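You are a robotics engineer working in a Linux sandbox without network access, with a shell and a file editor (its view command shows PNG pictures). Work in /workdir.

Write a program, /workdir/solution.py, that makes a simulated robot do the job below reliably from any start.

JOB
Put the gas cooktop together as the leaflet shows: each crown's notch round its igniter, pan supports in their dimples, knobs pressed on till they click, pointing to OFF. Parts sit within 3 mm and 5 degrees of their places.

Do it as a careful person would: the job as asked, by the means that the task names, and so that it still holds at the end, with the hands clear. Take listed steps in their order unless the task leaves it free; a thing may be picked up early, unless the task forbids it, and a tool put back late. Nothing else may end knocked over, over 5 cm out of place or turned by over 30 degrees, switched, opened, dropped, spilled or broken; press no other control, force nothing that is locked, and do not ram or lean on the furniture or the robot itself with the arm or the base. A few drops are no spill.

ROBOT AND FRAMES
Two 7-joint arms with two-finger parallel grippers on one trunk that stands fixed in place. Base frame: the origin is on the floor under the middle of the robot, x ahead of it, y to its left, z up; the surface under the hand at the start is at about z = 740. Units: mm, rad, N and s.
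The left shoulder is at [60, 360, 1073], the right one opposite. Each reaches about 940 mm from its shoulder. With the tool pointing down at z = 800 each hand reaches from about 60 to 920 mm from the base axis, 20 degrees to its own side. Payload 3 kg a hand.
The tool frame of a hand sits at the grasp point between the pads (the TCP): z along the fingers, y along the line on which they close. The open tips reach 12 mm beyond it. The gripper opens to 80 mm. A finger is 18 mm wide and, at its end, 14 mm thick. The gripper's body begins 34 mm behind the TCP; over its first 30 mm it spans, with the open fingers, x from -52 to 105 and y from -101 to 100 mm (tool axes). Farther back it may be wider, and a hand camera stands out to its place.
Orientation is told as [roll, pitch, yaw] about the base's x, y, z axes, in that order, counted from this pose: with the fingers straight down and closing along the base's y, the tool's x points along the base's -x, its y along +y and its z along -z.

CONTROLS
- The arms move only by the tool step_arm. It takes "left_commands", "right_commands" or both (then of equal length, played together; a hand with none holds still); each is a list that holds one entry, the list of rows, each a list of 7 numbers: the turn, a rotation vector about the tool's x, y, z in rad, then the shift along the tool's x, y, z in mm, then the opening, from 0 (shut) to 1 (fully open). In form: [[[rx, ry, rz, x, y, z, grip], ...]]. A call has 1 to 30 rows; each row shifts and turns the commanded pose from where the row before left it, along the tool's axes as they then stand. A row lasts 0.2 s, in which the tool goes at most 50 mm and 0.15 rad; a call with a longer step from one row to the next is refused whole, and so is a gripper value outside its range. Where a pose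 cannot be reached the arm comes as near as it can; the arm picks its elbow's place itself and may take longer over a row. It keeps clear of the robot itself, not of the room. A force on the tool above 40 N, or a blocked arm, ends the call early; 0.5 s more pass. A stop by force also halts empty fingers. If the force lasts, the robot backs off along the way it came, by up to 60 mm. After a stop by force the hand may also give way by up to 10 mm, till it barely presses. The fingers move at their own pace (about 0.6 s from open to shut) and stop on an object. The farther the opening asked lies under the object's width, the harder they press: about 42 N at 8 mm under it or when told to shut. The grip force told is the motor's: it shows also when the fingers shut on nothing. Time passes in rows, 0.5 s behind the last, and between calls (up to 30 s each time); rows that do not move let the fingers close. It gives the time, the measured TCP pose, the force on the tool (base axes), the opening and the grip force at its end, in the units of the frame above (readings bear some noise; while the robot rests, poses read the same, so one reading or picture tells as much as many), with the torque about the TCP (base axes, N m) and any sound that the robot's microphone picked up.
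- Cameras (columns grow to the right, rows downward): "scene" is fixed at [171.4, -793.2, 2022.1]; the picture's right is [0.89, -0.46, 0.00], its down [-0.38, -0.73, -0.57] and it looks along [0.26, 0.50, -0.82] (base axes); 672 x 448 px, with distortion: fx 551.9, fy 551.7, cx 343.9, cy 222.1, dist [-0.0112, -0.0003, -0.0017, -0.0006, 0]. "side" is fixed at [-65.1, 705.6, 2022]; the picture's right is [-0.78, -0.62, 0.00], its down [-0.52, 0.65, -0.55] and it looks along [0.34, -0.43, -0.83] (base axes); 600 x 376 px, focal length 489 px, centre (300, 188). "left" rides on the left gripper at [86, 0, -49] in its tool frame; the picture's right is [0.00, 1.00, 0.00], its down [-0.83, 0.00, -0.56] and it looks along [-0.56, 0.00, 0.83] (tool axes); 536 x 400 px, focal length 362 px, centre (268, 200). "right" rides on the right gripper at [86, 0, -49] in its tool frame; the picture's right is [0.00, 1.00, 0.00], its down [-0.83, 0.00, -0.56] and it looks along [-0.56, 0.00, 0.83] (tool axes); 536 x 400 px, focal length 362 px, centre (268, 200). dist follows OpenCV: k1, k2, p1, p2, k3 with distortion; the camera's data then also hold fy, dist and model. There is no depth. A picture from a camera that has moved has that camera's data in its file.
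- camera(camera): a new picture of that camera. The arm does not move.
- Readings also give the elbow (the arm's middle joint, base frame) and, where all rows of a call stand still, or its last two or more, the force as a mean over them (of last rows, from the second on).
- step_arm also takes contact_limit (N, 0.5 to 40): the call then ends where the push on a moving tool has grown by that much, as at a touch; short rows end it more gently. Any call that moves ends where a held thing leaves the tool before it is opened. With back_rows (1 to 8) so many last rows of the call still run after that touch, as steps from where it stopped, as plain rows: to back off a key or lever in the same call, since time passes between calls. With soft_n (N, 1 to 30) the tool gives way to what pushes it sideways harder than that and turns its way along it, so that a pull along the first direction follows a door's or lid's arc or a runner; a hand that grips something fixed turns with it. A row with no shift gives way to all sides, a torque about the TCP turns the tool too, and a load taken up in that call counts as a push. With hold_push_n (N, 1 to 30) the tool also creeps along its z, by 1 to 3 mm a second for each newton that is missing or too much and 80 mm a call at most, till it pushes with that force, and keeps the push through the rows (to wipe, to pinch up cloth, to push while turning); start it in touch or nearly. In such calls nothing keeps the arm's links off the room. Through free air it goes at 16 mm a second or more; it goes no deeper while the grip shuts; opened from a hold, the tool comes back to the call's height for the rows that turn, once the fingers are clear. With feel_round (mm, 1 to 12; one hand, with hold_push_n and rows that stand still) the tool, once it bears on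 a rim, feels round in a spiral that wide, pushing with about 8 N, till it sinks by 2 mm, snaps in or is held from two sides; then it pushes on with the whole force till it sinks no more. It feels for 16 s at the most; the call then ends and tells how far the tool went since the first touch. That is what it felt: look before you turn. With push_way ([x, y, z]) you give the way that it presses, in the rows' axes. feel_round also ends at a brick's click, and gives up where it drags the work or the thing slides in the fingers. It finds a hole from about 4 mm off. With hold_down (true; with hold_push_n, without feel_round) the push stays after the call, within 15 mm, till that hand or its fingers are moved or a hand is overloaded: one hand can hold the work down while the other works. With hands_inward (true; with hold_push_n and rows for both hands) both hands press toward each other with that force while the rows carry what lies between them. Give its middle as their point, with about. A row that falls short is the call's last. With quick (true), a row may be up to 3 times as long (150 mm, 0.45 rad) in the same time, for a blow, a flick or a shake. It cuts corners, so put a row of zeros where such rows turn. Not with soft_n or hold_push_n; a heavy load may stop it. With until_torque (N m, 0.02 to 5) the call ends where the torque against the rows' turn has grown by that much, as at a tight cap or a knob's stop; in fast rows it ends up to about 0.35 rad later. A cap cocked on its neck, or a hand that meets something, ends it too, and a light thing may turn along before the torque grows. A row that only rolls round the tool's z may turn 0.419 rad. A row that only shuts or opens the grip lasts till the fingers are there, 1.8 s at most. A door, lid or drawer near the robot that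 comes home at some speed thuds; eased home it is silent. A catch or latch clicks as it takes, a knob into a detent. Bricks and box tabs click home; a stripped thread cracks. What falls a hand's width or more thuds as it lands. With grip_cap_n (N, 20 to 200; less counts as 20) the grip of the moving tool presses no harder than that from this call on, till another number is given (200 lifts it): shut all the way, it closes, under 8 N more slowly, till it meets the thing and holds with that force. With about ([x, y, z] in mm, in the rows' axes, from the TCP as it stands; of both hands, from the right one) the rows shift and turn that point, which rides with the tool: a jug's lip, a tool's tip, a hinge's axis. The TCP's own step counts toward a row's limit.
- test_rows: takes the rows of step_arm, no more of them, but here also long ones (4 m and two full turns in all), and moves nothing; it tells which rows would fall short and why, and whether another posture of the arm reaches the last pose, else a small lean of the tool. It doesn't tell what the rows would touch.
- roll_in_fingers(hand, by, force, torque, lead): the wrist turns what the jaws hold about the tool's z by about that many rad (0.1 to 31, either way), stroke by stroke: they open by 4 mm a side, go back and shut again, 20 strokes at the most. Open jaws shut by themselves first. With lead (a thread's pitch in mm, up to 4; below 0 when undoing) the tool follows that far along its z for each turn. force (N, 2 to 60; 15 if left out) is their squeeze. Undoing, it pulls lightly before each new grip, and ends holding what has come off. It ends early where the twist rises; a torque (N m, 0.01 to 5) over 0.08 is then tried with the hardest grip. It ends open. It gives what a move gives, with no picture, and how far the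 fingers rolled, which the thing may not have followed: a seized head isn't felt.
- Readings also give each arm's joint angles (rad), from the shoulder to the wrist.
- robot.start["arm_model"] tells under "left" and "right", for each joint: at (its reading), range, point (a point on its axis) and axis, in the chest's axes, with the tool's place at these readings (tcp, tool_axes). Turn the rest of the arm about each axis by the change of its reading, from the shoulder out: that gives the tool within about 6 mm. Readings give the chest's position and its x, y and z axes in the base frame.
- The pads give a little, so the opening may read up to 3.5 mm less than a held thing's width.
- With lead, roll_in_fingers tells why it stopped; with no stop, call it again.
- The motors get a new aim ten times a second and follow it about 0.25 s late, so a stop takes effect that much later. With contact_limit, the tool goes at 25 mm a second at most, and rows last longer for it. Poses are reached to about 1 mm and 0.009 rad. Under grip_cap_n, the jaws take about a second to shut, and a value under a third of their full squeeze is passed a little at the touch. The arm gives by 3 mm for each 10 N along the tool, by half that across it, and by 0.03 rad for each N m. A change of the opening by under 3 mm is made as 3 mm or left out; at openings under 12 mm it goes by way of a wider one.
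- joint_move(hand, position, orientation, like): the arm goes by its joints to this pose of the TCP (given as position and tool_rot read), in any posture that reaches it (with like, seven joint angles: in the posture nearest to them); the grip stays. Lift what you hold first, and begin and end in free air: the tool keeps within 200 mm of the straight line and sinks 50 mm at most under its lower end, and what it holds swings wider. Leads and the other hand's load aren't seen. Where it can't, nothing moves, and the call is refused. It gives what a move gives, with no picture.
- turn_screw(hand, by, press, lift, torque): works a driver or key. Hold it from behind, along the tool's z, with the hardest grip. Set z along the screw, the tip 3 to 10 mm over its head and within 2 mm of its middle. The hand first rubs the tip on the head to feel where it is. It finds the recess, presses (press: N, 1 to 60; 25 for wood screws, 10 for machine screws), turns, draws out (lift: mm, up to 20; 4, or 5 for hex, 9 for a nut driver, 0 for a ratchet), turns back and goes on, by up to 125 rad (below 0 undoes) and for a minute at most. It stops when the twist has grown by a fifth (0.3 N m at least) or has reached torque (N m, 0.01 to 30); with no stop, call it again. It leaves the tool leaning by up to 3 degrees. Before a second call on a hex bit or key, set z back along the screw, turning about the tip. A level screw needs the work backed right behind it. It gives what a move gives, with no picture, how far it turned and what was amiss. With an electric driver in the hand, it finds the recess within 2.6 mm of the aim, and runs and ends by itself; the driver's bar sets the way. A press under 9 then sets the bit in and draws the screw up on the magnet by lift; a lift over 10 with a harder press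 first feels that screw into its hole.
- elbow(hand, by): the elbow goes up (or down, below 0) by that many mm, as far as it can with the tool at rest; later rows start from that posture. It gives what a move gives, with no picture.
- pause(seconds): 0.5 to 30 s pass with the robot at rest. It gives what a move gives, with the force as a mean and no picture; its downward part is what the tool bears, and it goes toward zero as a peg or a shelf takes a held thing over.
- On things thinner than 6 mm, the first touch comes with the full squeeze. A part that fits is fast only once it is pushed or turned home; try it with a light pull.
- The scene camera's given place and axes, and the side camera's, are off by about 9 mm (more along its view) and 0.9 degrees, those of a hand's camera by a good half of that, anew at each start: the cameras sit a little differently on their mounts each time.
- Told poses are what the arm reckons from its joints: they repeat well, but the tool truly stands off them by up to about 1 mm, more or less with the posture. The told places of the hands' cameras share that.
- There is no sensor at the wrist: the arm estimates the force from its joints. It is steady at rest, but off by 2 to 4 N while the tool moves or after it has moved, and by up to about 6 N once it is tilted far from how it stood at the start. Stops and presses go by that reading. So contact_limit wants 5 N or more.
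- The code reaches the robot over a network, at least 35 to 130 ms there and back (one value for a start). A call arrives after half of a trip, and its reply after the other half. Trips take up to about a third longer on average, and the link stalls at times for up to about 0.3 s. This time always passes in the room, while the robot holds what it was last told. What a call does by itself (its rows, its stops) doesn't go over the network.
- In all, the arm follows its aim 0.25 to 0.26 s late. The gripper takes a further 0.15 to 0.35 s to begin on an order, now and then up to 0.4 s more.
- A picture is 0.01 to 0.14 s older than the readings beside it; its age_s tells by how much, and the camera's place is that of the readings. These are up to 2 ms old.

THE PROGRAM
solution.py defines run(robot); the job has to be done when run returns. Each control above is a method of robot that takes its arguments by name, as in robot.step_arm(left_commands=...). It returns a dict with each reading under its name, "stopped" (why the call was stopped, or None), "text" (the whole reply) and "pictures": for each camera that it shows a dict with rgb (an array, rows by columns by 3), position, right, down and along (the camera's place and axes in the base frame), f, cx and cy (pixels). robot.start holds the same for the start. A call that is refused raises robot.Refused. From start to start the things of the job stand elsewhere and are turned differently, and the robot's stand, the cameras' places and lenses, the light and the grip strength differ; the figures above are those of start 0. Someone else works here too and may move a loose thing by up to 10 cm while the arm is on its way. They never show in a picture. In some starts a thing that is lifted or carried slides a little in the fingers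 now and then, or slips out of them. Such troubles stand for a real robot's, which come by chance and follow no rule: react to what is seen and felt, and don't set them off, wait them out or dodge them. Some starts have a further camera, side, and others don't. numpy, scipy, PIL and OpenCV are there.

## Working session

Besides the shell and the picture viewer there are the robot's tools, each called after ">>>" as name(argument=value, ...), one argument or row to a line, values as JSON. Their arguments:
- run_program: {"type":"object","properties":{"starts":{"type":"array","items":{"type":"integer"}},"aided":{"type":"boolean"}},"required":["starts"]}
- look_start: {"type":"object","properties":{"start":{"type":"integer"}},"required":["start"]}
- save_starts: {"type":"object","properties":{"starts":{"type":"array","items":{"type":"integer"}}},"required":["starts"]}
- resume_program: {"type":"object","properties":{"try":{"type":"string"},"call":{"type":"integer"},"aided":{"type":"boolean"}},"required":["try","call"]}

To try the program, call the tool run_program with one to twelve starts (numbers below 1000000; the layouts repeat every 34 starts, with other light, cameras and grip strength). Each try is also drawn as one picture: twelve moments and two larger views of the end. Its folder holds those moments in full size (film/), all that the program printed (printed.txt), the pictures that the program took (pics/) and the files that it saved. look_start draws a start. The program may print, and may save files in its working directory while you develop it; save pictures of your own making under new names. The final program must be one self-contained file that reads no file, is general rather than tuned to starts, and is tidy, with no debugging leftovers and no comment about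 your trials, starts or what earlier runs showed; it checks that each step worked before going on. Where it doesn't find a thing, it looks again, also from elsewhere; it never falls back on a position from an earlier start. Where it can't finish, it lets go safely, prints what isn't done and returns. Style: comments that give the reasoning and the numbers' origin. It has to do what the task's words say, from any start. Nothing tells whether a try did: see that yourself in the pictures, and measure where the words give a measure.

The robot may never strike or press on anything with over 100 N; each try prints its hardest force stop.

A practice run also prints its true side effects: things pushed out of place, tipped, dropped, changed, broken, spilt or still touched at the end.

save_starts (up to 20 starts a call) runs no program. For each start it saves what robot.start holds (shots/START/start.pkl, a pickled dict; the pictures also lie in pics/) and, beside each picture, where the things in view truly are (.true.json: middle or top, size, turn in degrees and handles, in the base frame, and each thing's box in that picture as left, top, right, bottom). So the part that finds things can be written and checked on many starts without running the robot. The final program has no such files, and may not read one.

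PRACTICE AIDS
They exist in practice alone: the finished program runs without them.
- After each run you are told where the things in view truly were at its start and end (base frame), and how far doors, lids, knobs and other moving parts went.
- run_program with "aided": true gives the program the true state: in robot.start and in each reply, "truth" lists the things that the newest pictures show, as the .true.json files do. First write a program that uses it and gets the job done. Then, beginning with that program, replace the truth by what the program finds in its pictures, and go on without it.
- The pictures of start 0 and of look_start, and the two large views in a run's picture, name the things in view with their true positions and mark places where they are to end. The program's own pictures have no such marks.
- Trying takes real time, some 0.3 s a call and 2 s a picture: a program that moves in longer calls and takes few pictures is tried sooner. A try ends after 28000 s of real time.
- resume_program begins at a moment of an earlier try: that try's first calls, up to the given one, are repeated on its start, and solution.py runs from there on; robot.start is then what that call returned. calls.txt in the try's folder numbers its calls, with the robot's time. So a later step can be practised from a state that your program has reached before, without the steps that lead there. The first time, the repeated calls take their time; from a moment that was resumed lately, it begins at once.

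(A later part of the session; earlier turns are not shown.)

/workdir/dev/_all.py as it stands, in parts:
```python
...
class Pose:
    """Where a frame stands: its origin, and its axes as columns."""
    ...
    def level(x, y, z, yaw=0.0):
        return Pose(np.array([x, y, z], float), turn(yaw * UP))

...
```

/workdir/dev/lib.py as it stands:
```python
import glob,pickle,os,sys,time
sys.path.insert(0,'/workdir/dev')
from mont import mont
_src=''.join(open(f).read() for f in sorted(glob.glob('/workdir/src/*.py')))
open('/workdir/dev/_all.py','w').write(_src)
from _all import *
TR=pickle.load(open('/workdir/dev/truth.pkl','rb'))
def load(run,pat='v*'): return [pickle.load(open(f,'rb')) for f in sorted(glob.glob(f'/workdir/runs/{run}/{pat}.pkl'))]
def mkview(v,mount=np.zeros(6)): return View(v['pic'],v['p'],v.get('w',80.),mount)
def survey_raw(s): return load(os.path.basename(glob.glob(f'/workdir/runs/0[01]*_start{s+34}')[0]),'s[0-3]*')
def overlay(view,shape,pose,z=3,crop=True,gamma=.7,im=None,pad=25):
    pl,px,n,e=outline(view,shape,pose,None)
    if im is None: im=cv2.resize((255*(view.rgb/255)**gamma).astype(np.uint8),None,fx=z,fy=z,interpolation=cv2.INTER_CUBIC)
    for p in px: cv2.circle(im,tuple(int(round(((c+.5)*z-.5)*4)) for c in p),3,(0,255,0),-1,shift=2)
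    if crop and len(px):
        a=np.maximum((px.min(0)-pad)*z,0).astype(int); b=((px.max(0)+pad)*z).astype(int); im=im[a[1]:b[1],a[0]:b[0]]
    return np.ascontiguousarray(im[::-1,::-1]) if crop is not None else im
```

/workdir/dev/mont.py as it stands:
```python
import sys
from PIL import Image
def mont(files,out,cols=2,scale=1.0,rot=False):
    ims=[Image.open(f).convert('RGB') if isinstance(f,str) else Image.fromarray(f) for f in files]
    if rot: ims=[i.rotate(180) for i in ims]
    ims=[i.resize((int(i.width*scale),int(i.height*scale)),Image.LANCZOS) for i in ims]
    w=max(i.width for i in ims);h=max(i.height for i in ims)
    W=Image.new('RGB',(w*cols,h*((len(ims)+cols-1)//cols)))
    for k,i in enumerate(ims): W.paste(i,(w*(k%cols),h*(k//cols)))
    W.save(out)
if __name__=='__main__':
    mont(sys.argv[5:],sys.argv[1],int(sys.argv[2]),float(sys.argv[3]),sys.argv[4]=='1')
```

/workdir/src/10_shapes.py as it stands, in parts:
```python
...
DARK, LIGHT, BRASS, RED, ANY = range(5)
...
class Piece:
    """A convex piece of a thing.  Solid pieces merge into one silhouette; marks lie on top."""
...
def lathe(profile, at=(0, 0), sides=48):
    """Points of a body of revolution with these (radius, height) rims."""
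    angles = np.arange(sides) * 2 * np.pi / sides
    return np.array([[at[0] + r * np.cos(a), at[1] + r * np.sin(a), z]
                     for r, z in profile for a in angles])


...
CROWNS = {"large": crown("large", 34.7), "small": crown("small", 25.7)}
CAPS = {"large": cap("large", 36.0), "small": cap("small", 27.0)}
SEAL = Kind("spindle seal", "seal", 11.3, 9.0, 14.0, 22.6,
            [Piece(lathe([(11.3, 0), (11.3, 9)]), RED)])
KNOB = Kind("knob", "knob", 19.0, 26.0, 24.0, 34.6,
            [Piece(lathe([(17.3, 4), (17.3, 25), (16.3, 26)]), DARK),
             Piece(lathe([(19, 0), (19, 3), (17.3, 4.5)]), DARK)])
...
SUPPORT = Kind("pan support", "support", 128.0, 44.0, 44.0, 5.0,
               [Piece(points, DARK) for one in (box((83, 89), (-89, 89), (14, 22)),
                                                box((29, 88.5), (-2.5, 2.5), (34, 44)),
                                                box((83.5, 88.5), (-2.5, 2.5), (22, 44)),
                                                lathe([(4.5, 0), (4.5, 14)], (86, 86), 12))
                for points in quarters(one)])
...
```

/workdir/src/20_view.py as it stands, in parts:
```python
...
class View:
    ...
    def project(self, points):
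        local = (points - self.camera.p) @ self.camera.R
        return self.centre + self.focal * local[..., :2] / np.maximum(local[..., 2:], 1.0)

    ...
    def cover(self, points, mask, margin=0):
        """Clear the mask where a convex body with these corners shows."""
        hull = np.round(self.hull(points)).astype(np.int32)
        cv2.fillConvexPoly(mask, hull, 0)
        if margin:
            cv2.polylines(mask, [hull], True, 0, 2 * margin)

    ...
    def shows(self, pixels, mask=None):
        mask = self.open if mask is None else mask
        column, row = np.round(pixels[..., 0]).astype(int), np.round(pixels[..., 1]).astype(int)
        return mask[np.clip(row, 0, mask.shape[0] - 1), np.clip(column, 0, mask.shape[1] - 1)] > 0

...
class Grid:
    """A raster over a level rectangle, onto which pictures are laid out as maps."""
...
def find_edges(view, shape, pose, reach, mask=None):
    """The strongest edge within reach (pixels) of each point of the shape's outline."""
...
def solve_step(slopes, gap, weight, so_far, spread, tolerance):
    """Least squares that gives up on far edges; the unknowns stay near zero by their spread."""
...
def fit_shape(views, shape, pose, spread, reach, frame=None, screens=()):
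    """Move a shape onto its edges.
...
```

```bash
cd /workdir && cat >> dev/lib.py <<'E'
CK=pickle.load(open('/workdir/dev/ck.pkl','rb'))
KIND={'large burner crown':CROWNS['large'],'small burner crown':CROWNS['small'],'large burner cap':CAPS['large'],'small burner cap':CAPS['small'],'spindle seal':SEAL,'cooktop knob':KNOB,'pan support':SUPPORT}
def survey(s):
    mL,mR,cL,cR=CK[s]
    if s in(2,20): mR=np.zeros(6)
    return [mkview(v,(mL,mR)[k%2]) for k,v in enumerate(survey_raw(s))],Pose.level(*cL.p[:2],790,cL.yaw)
def truth_pose(t):
    return Pose.level(*t['centre'][:2],t['foot_top_z'][0],np.radians(t['yaw']+(90 if 'knob' in t['name'] else -90 if 'crown' in t['name'] else 0)))
E
cat > /tmp/a.py <<'E'
import sys; sys.path.insert(0,'/workdir/dev')
from lib import *
import collections
S=collections.defaultdict(list); rel=collections.defaultdict(list); tiles=collections.defaultdict(list)
for s in range(34):
    vs,ck=survey(s)
    for t in TR[s]:
        k=KIND.get(t['name'])
        if not k: continue
        P=truth_pose(t); rel[k.name].append(P.p[:2]-ck.p[:2])
        if k is SUPPORT: continue
        for v in vs:
            px=v.project(P(lathe([(k.radius+12,0),(k.radius,k.height)])))
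            if not v.shows(px).all(): continue
            f=fit_shape([v],k.shape,P,(10,10,0,0,0,0),10)
            if f.match<.5: S[k.name+' lowmatch'].append([s,f.match,0,0,0,0,0]); continue
            ti=lambda pts: np.median(v.tones[tuple(np.round(v.project(f.pose(pts))).astype(int).T[::-1])],0)
            i=ti(lathe([(k.radius*a,k.height) for a in (.65,.75)])); o=ti(lathe([(k.radius+a,0) for a in (8,12)]))
            S[k.name].append([f.match,*(i-o),*o])
            c=v.project(f.pose([0,0,k.height/2])).astype(int); 
            if 32<c[0]<504 and 32<c[1]<368: tiles[k.name].append(v.rgb[c[1]-32:c[1]+32,c[0]-32:c[0]+32].astype(np.uint8))
np.set_printoptions(precision=2,suppress=True)
for n,a in S.items():
    a=np.array(a); print(n,len(a)); 
    if 'low' in n: print(a[:,:2].T); continue
    print(np.percentile(a,[0,3,50,97,100],axis=0))
for n,a in rel.items(): print(n,np.min(a,0),np.max(a,0))
ims=[]
for n,a in tiles.items(): ims+=[a[int(i)] for i in np.linspace(0,len(a)-1,28)]
mont(ims,'/workdir/v/a.png',14,2)
E
python /tmp/a.py
```

```text
large crown 81
[[ 0.53 -0.13 -0.11  0.15  4.27  0.   -0.45]
 [ 0.54 -0.06 -0.1   0.22  4.4   0.03 -0.43]
 [ 0.78  0.24 -0.08  0.27  4.61  0.09 -0.29]
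 [ 0.93  0.54 -0.06  0.32  4.89  0.14 -0.2 ]
 [ 0.97  0.61 -0.05  0.35  5.03  0.15 -0.14]]
large cap 71
[[ 0.86 -1.53 -0.13  0.28  4.43  0.   -0.46]
 [ 0.98 -1.49 -0.12  0.29  4.5   0.01 -0.42]
 [ 1.   -1.16 -0.09  0.34  4.7   0.09 -0.29]
 [ 1.   -0.8  -0.07  0.4   4.98  0.15 -0.18]
 [ 1.   -0.65 -0.07  0.42  5.09  0.16 -0.14]]
spindle seal 168
[[ 0.6  -0.62  0.52 -0.85  4.59  0.01 -0.59]
 [ 0.62 -0.58  0.55 -0.83  4.74  0.03 -0.5 ]
 [ 0.83 -0.51  0.61 -0.78  4.95  0.1  -0.33]
 [ 1.   -0.44  0.63 -0.71  5.1   0.16 -0.22]
 [ 1.   -0.41  0.64 -0.67  5.22  0.28 -0.19]]
small crown 85
[[ 0.51 -0.24 -0.1   0.05  4.58  0.01 -0.61]
 [ 0.52 -0.14 -0.09  0.16  4.59  0.02 -0.58]
 [ 0.78  0.16 -0.07  0.27  4.87  0.1  -0.33]
 [ 0.88  0.35 -0.04  0.31  5.04  0.28 -0.21]
 [ 0.9   0.42 -0.02  0.31  5.13  0.29 -0.13]]
small cap 80
[[ 0.83 -1.45 -0.12  0.25  4.65  0.02 -0.62]
 [ 0.92 -1.43 -0.11  0.25  4.71  0.03 -0.59]
 [ 1.   -1.05 -0.08  0.32  4.95  0.1  -0.34]
 [ 1.   -0.76 -0.05  0.39  5.09  0.27 -0.23]
 [ 1.   -0.75 -0.05  0.4   5.11  0.28 -0.21]]
knob 155
[[ 0.57 -1.6  -0.12  0.01  4.54 -0.03 -0.55]
 [ 0.77 -1.46 -0.1   0.1   4.71  0.02 -0.51]
 [ 0.92 -1.04 -0.06  0.25  4.87  0.09 -0.32]
 [ 1.   -0.28 -0.    0.34  5.06  0.16 -0.2 ]
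 [ 1.   -0.11  0.02  0.38  5.14  0.27 -0.01]]
spindle seal lowmatch 5
[[ 2.   21.   25.   26.   26.  ]
 [ 0.    0.    0.4   0.33  0.31]]
knob lowmatch 2
[[ 6.   33.  ]
 [ 0.29  0.13]]
large crown lowmatch 1
[[8.  ]
 [0.49]]
small crown lowmatch 3
[[10.   17.   26.  ]
 [ 0.5   0.43  0.48]]
large crown [-35.31 297.58] [316.32 523.79]
large cap [ 80.63 370.75] [319.13 611.22]
pan support [-112.02 -454.72] [ 30.39 559.62]
spindle seal [ -33.02 -505.69] [429.9   -9.84]
small crown [ -65.37 -521.73] [ 456.86 -162.72]
small cap [-155.14 -523.1 ] [ 370.99 -209.14]
knob [-176.47 -523.08] [ 480.63 -148.74]
```

View /workdir/v/a.png

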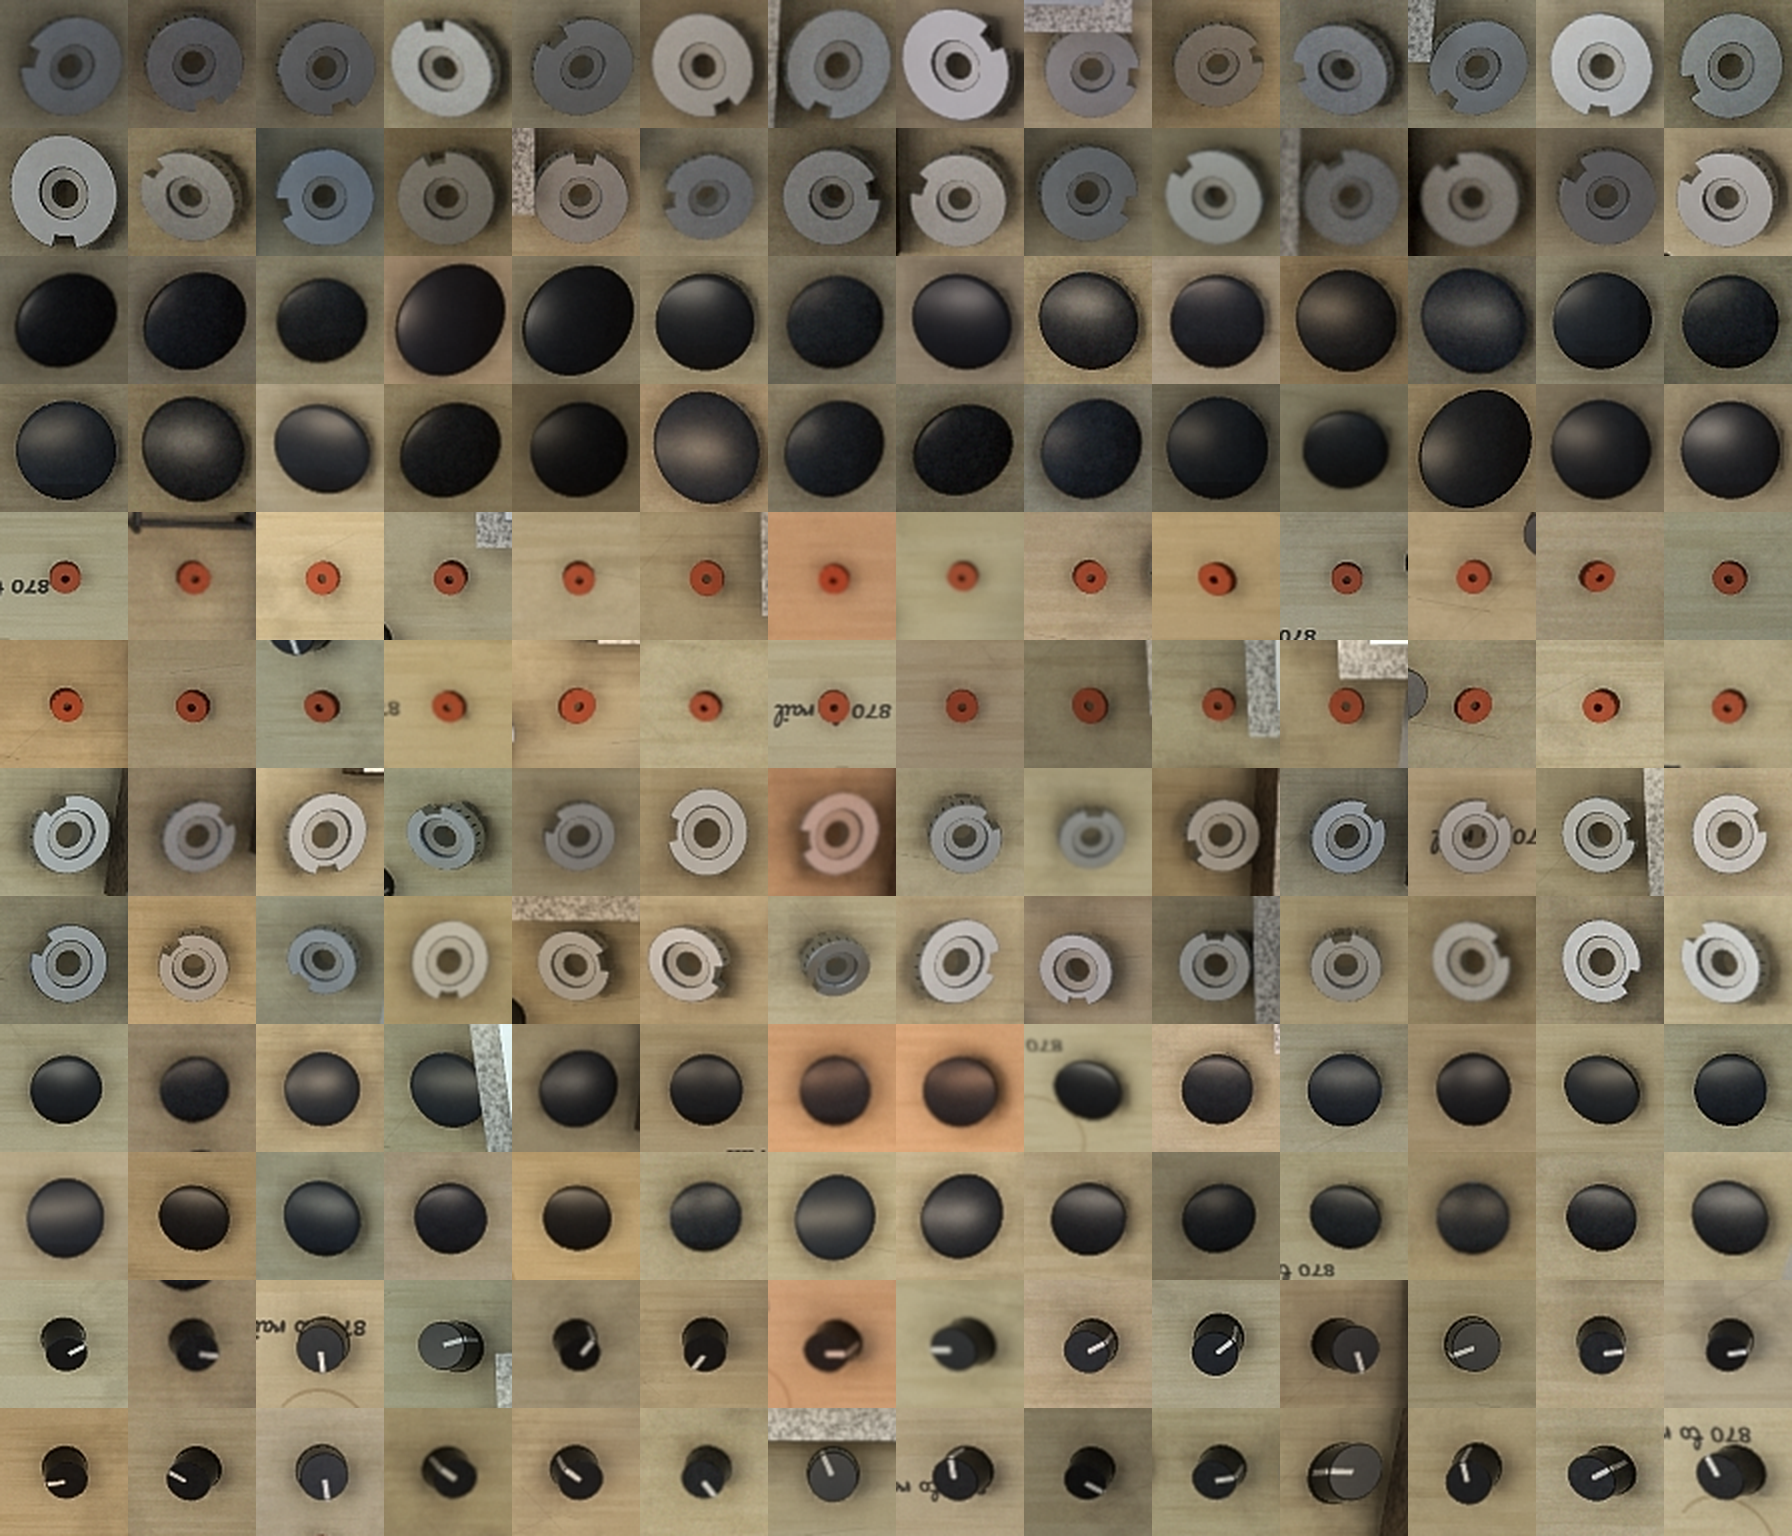

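```bash
cd /workdir && cat > /tmp/a.py <<'E'
import sys; sys.path.insert(0,'/workdir/dev')
from lib import *
ims=[]
for n in 'a0 a1 a3 a7 b0 b1 b3 b6 c1 c3 d6 d7 f0 f1 f3 f7'.split():
    v=load('012_start1',n)[0]
    im=v['pic']['rgb']; ims.append(np.ascontiguousarray((255*(im/255)**.7).astype(np.uint8)))
mont(ims,'/workdir/v/a.png',4,.92,True)
E
python /tmp/a.py
```

```text
(no output)
```

View /workdir/v/a.png

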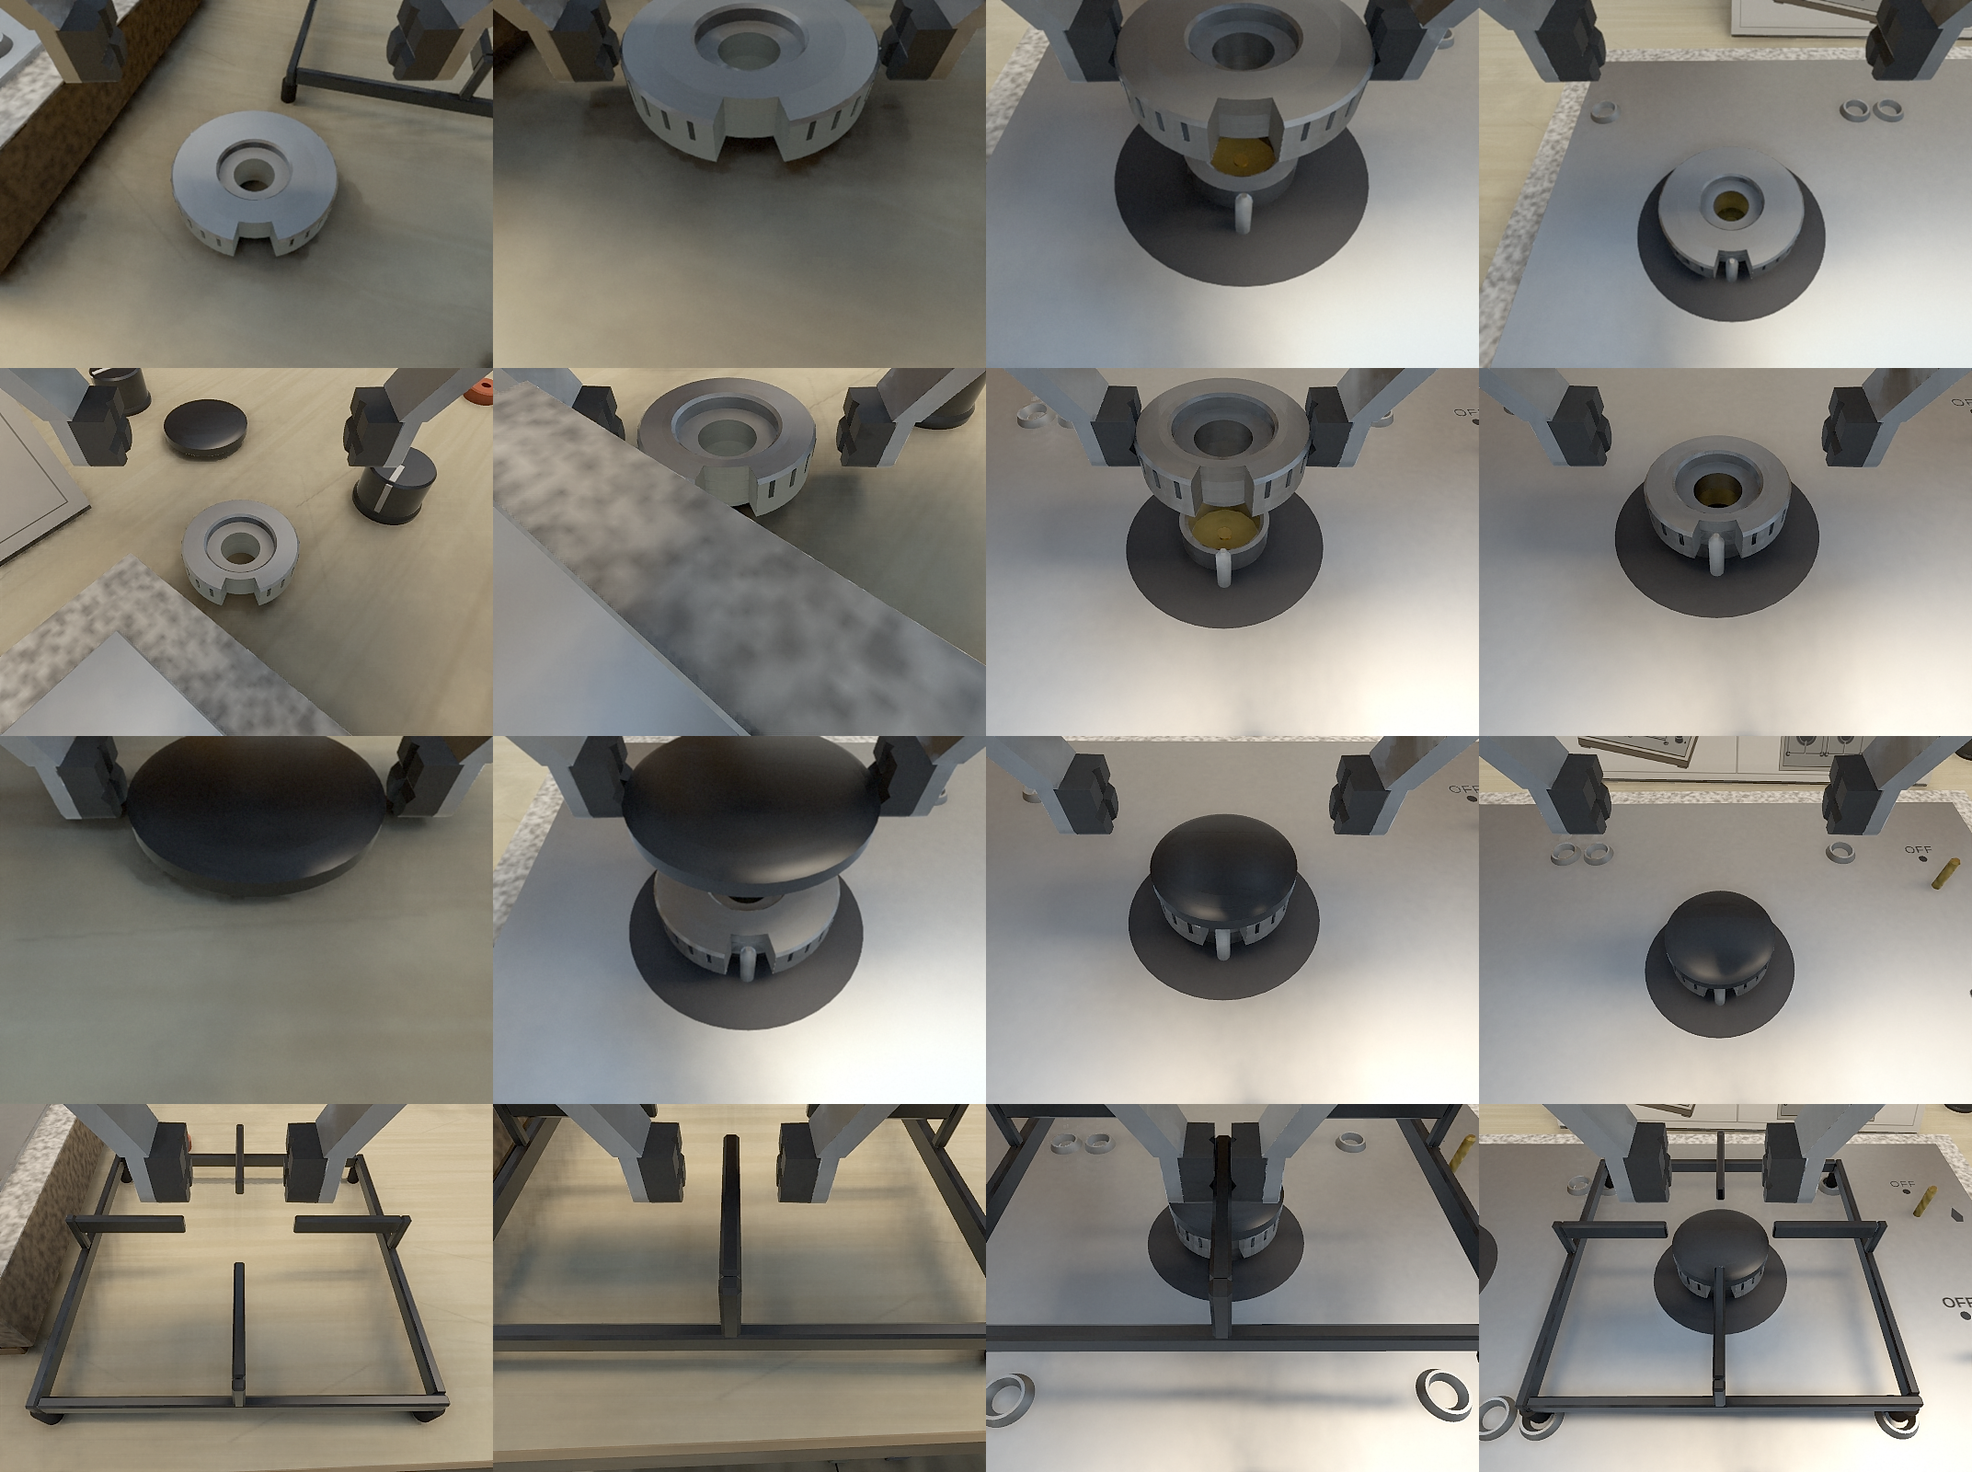

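```bash
cd /workdir && cat > /tmp/a.py <<'E'
import sys; sys.path.insert(0,'/workdir/dev')
from lib import *
mR,mL,ck=pickle.load(open('/workdir/dev/cal1.pkl','rb'))
ims=[]
for n,k,p,yaw in [('a0',CROWNS['large'],(647,366,740),17),('a6',CROWNS['large'],(555.6,159.8,793),180),('a7',CROWNS['large'],(555.6,159.8,793),180),('b0',CROWNS['small'],(707,-287,740),130),('b6',CROWNS['small'],(555.6,-35.2,793),180),('i0',KNOB,(673,-375,740),94)]:
    r=load('012_start1',n)[0]; v=mkview(r,mL if r['side']=='left' else mR)
    f=fit_shape([v],k.shape,Pose.level(*p,np.radians(yaw)),(3,3,1,0,0,0),3); print(n,f.pose.p,f.match)
    g=Grid((-40,40),(-40,40),1/8); P=f.pose(np.dstack([g.x,g.y,0*g.x+k.height])); px=v.project(P).astype(np.float32)
    im=cv2.remap(v.rgb,px,None,cv2.INTER_CUBIC); im=np.clip(im,0,255); im=(255*(im/im.max())**.8).astype(np.uint8)
    for x in range(-40,41,5):
        for y in range(-40,41,5): cv2.circle(im,((y+40)*8,(x+40)*8),1,(255,255,0) if x and y else (255,0,0),-1)
    ims.append(im)
mont(ims,'/workdir/v/a.png',3)
E
python /tmp/a.py
```

```text
a0 [648.01846847 366.09182729 740.51467115] 0.7251577419294438
a6 [553.4846643  160.57748913 793.68785353] 0.6463720731070784
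a7 [553.28307723 160.36081969 793.61556512] 0.6375898038820614
b0 [ 707.29645669 -286.09462203  741.12105098] 0.7575861218182937
b6 [554.44992545 -35.29061833 794.11837271] 0.7674154784569892
i0 [ 672.17451012 -375.53437019  738.53247554] 0.8048321483498913
```

View /workdir/v/a.png

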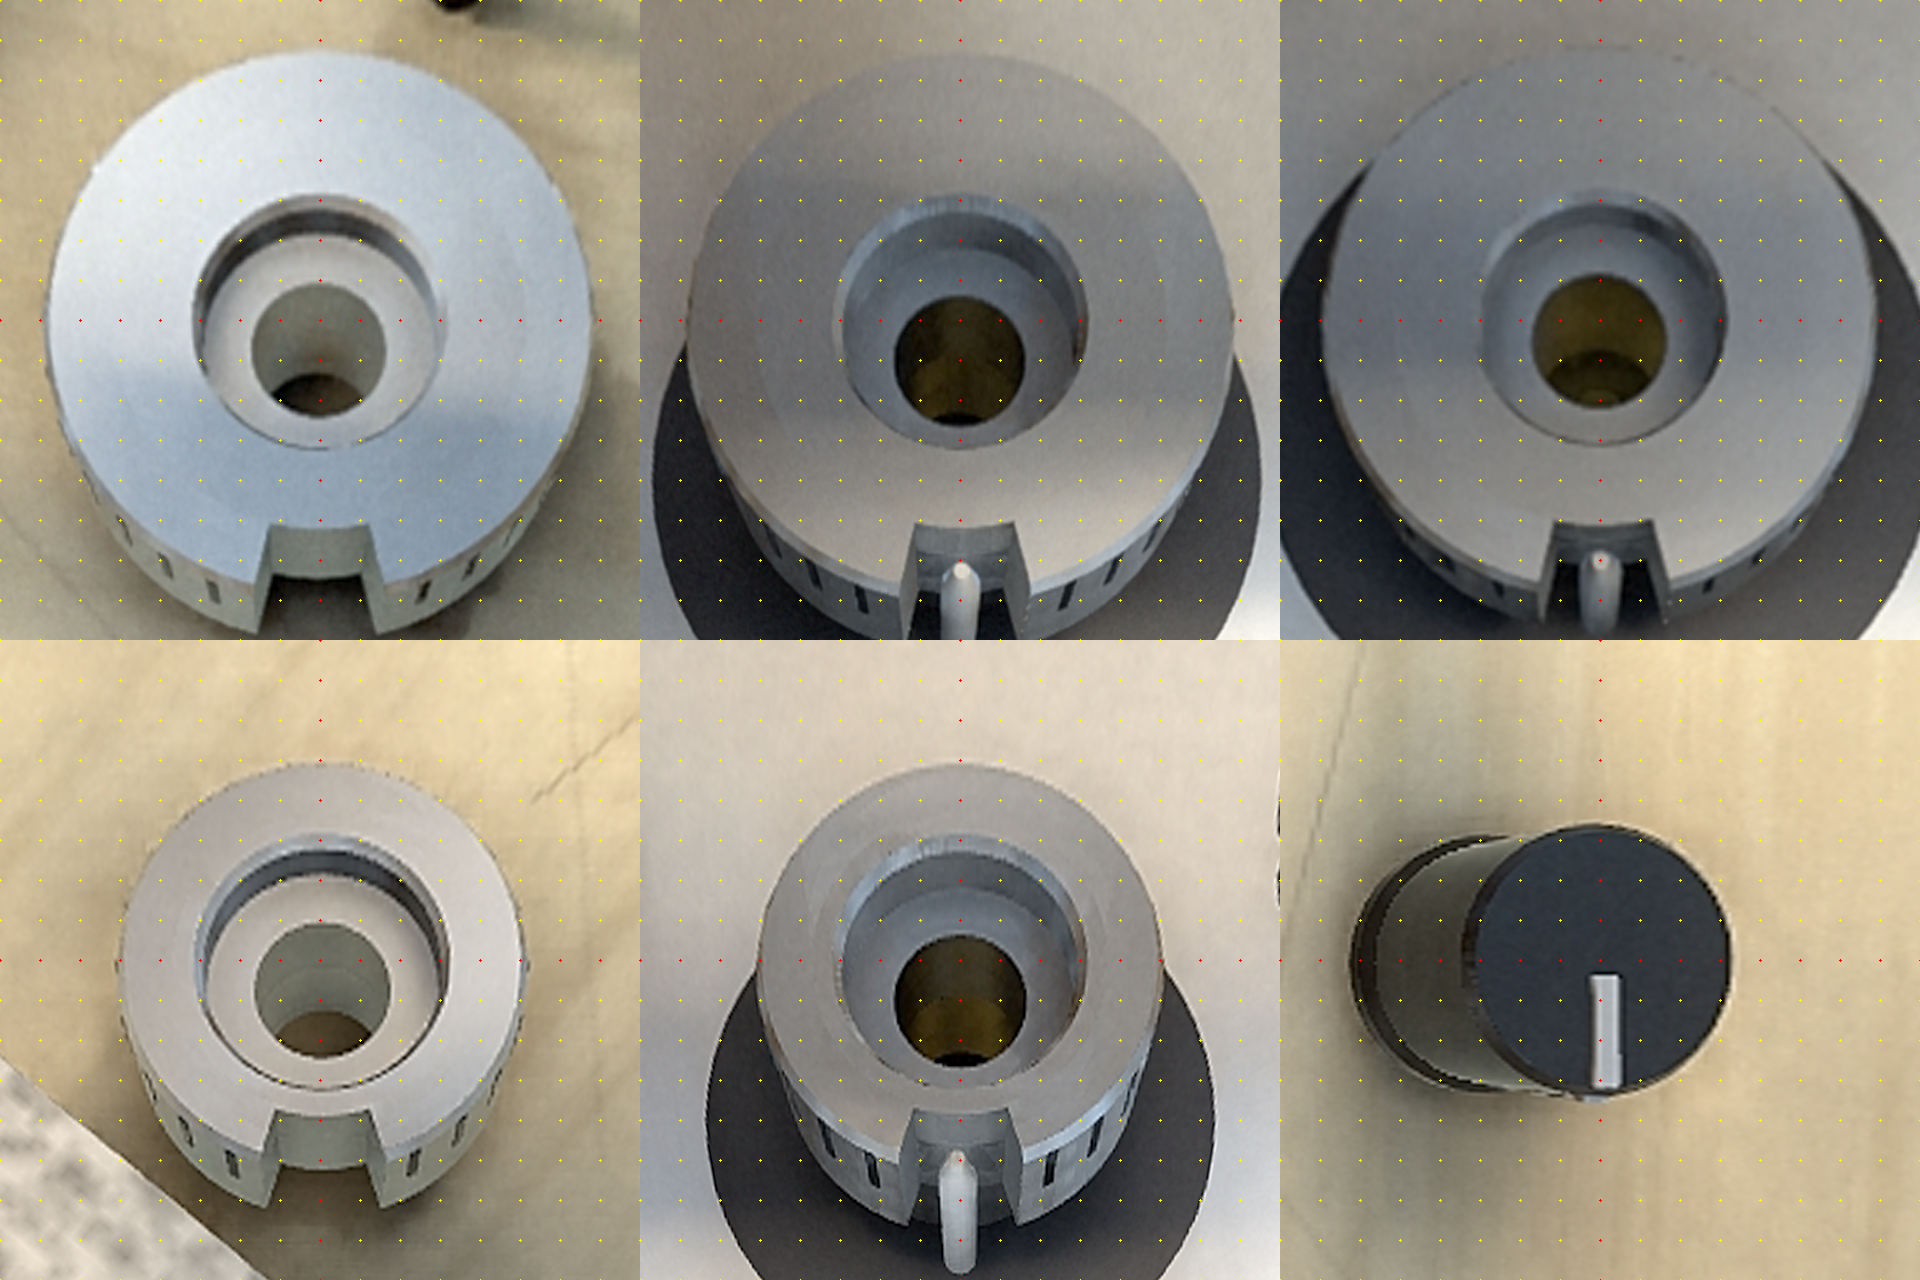

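```bash
cd /workdir && cat > dev/rims.py <<'E'
import sys; sys.path.insert(0,'/workdir/dev')
from lib import *
mR,mL,ck=pickle.load(open('/workdir/dev/cal1.pkl','rb'))
def V(n,run='012_start1'):
    r=load(run,n)[0]; return mkview(r,mL if r.get('side')=='left' else mR)
def refine(name,pieces,obs,fixz=()):
    rims=np.array([r for p,_,_ in pieces for r in p],float); idx=np.cumsum([0]+[len(p) for p,_,_ in pieces])
    n=2*len(rims); spread=np.r_[np.tile([1,1],len(rims)),np.concatenate([o[2] for o in obs])].astype(float)
    for k in fixz: spread[2*k+1]=1e-6
    tot=np.zeros(len(spread))
    for it,w in enumerate([6,6,4,3,2,2,2,2,2]):
        cur=rims+tot[:n].reshape(-1,2); A=[];G=[];W=[]
        for j,(v,p,_) in enumerate(obs):
            pose=Pose.level(*(np.array(p)+tot[n+3*j:n+3*j+3]))
            for k,(pc,edge,solid) in enumerate(pieces):
                others=[Piece(lathe(cur[idx[q]:idx[q+1]],sides=96),pieces[q][1],pieces[q][2]) for q in range(len(pieces))]
                mask=v.open.copy()
                if solid:
                    for q,o in enumerate(others):
                        if q!=k and o.solid: v.cover(pose(o.points),mask)
                e=find_edges(v,[others[k]],pose,w,mask)
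                if not len(e.gap): continue
                loc=e.places-pose.p; r=np.hypot(loc[:,0],loc[:,1]); rad=np.c_[loc[:,:2]/r[:,None],0*r]
                d=np.hypot(r[:,None]-cur[idx[k]:idx[k+1],0],loc[:,2:]-cur[idx[k]:idx[k+1],1]); which=idx[k]+d.argmin(1)
                a=np.zeros((len(r),len(spread))); ar=np.arange(len(r))
                a[ar,2*which]=(e.pull*rad).sum(1); a[ar,2*which+1]=e.pull[:,2]*(d.min(1)<.3); a[:,n+3*j:n+3*j+3]=e.pull
                A.append(a);G.append(e.gap);W.append(e.weight)
        A=np.vstack(A);G=np.concatenate(G);W=np.concatenate(W)
        st=solve_step(A,G,W,tot,spread,max(w/3,.6)); tot+=st
    print(name,np.round(rims+tot[:n].reshape(-1,2),2).tolist(),'match %.2f'%(W*(abs(G-A@st)<1)).mean()); print(np.round(tot[n:].reshape(-1,3),1).tolist())
T=(.5,.5,.15); H=(1,1,1); S=(.4,.4,.15)
if __name__=='__main__':
  cr=lambda R:[([(R,8),(R,20.5),(R-1.2,21.8)],ANY,True),([(R-1.2,21.8)],ANY,False),([(15.9,22)],ANY,False),([(8.6,17)],ANY,False)]
  refine('CR',cr(34.7),[(V('a0'),(647,366,740),T),(V('a1'),(647,366,740),T),(V('a2'),(647,365.6,850.6),H),(V('a3'),(555.6,160.3,823.8),H),(V('a6'),(555.6,159.8,793),S),(V('a7'),(555.6,159.8,793),S),(V('c0'),(555.6,159.8,793),S)][:6])
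  refine('cr',cr(25.7),[(V('b0'),(707,-287,740),T),(V('b2'),(706.6,-286.9,850.2),H),(V('b3'),(555.8,-35.4,823.7),H),(V('b6'),(555.6,-35.2,793),S),(V('b7'),(555.6,-35.2,793),S)])
  ca=lambda R:[([(R,3),(R,8),(R-3,10.5)],DARK,True)]
  refine('CA',ca(36),[(V('c0'),(712,493,740),T),(V('c1'),(712,493,740),T),(V('c2'),(712.9,493.4,849.7),H),(V('b0'),(712,493,740),T)][:3])
  refine('ca',ca(27),[(V('d0'),(792,-351,740),T),(V('d1'),(792,-351,740),T),(V('d2'),(791.9,-352,850.2),H),(V('b0'),(792,-351,740),T)])
  refine('seal',[([(11.3,0),(11.3,8),(10.3,9)],RED,True),([(3.4,9)],ANY,False)],[(V('g0'),(667,-519,740),T),(V('g1'),(667,-519,740),T),(V('g2'),(668.5,-518.5,850),H),(V('g3'),(612.4,-177.9,819.7),H),(V('i0'),(667,-519,740),T)][:4])
  refine('knob',[([(17.3,4),(17.3,24.5),(16,26)],DARK,True),([(19,0),(19,3),(17.3,4.5)],DARK,True)],[(V('i0'),(673,-375,740),T),(V('i1'),(673,-375,740),T),(V('i2'),(673.2,-375.3,850.8),H),(V('i3'),(611.6,-178.6,820.2),H),(V('i6'),(610.6,-178.2,792),S),(V('b0'),(673,-375,740),T),(V('j0'),(865,-341,740),T)])
E
python dev/rims.py
```

```text
CR [[35.22, 8.04], [35.3, 20.03], [34.07, 21.45], [34.25, 21.3], [16.28, 21.29], [8.95, 16.28]] match 0.77
[[0.2, -0.2, -0.2], [0.1, -0.3, 0.2], [-0.2, 0.0, 0.2], [0.1, 0.1, 0.2], [-0.9, 0.7, 0.1], [-1.1, 0.7, -0.1]]
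cr [[26.14, 8.67], [26.09, 20.88], [25.11, 21.85], [25.13, 21.86], [16.24, 21.85], [8.98, 16.84]] match 0.85
[[0.7, 0.2, -0.0], [-0.2, 0.4, 0.0], [-0.4, 0.1, -0.1], [0.0, 0.0, 0.0], [0.0, -0.3, 0.0]]
CA [[36.16, 3.93], [36.13, 8.95], [33.0, 10.5]] match 0.80
[[-0.2, 0.2, -0.1], [-0.3, 0.2, 0.1], [-0.3, 0.0, 0.2]]
ca [[25.36, 0.92], [26.96, 10.11], [24.0, 10.5]] match 0.72
[[0.1, -0.8, 0.0], [-0.2, -0.8, -0.1], [0.7, 0.3, -0.7], [0.3, -0.4, 0.1]]
seal [[11.81, 0.44], [11.94, 8.29], [10.98, 9.25], [3.37, 9.47]] match 0.87
[[0.3, 0.1, 0.0], [-0.0, 0.1, 0.0], [0.5, 0.1, -0.1], [0.3, 0.1, -0.1]]
knob [[16.94, 4.0], [16.96, 24.96], [15.75, 26.34], [18.79, -0.11], [18.94, 3.23], [17.3, 4.5]] match 0.92
[[0.0, -0.5, -0.0], [-0.1, -0.4, 0.0], [0.2, -0.1, 0.2], [-0.1, -0.2, 0.2], [-0.1, 0.0, 0.0], [0.5, -0.3, 0.0], [-0.5, -0.2, -0.0]]
```

```bash
cd /workdir && cat > /tmp/a.py <<'E'
import sys; sys.path.insert(0,'/workdir/dev')
from rims import *
ca=lambda R:[([(R,5),(R,10),(R-3,11)],DARK,True)]
refine('ca',ca(27),[(V('d0'),(792,-351,740),T),(V('d1'),(792,-351,740),T),(V('d2'),(791.9,-352,850.2),H),(V('d3'),(556.4,-34.2,842.7),H),(V('b0'),(792,-351,740),T)])
ims=[]
for n,p in [('f0',(442,-349,740,np.radians(-2))),('f1',(442,-349,740,np.radians(-2))),('f7',(555.6,-35.2,790,0)),('e0',(490,450,740,np.radians(2))),('e3',(556,158.4,818.5,0))]:
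    v=V(n); f=fit_shape([v],SUPPORT.shape,Pose.level(*p),(3,3,2,.02,.02,.03),3); print(n,f.pose.p.round(1),np.degrees(f.pose.yaw).round(1),np.degrees(f.pose.tilt).round(1),round(f.match,2)); ims.append(overlay(v,SUPPORT.shape,f.pose,2,crop=False))
v=V('d1'); ims.append(overlay(v,ca(27) and [Piece(lathe([(27,5),(27,10),(24,11)]),DARK)],Pose.level(792,-351,740),2,crop=False))
mont(ims,'/workdir/v/a.png',2,.9)
E
python /tmp/a.py
```

```text
ca [[26.87, 5.23], [26.97, 10.11], [24.0, 11.0]] match 0.80
[[-0.0, -0.8, 0.1], [-0.2, -0.8, -0.1], [-0.1, 0.2, -0.3], [0.0, 0.2, -0.3], [0.5, -0.5, 0.1]]
f0 [ 442.8 -349.3  739.4] -1.7 0.3 0.61
f1 [ 445.2 -349.   740.6] -1.7 1.8 0.69
f7 [557.1 -35.2 789.6] 0.0 0.4 0.55
e0 [490.2 450.1 738. ] 1.6 0.1 0.61
e3 [556.4 158.4 818. ] -0.4 0.4 0.36
```

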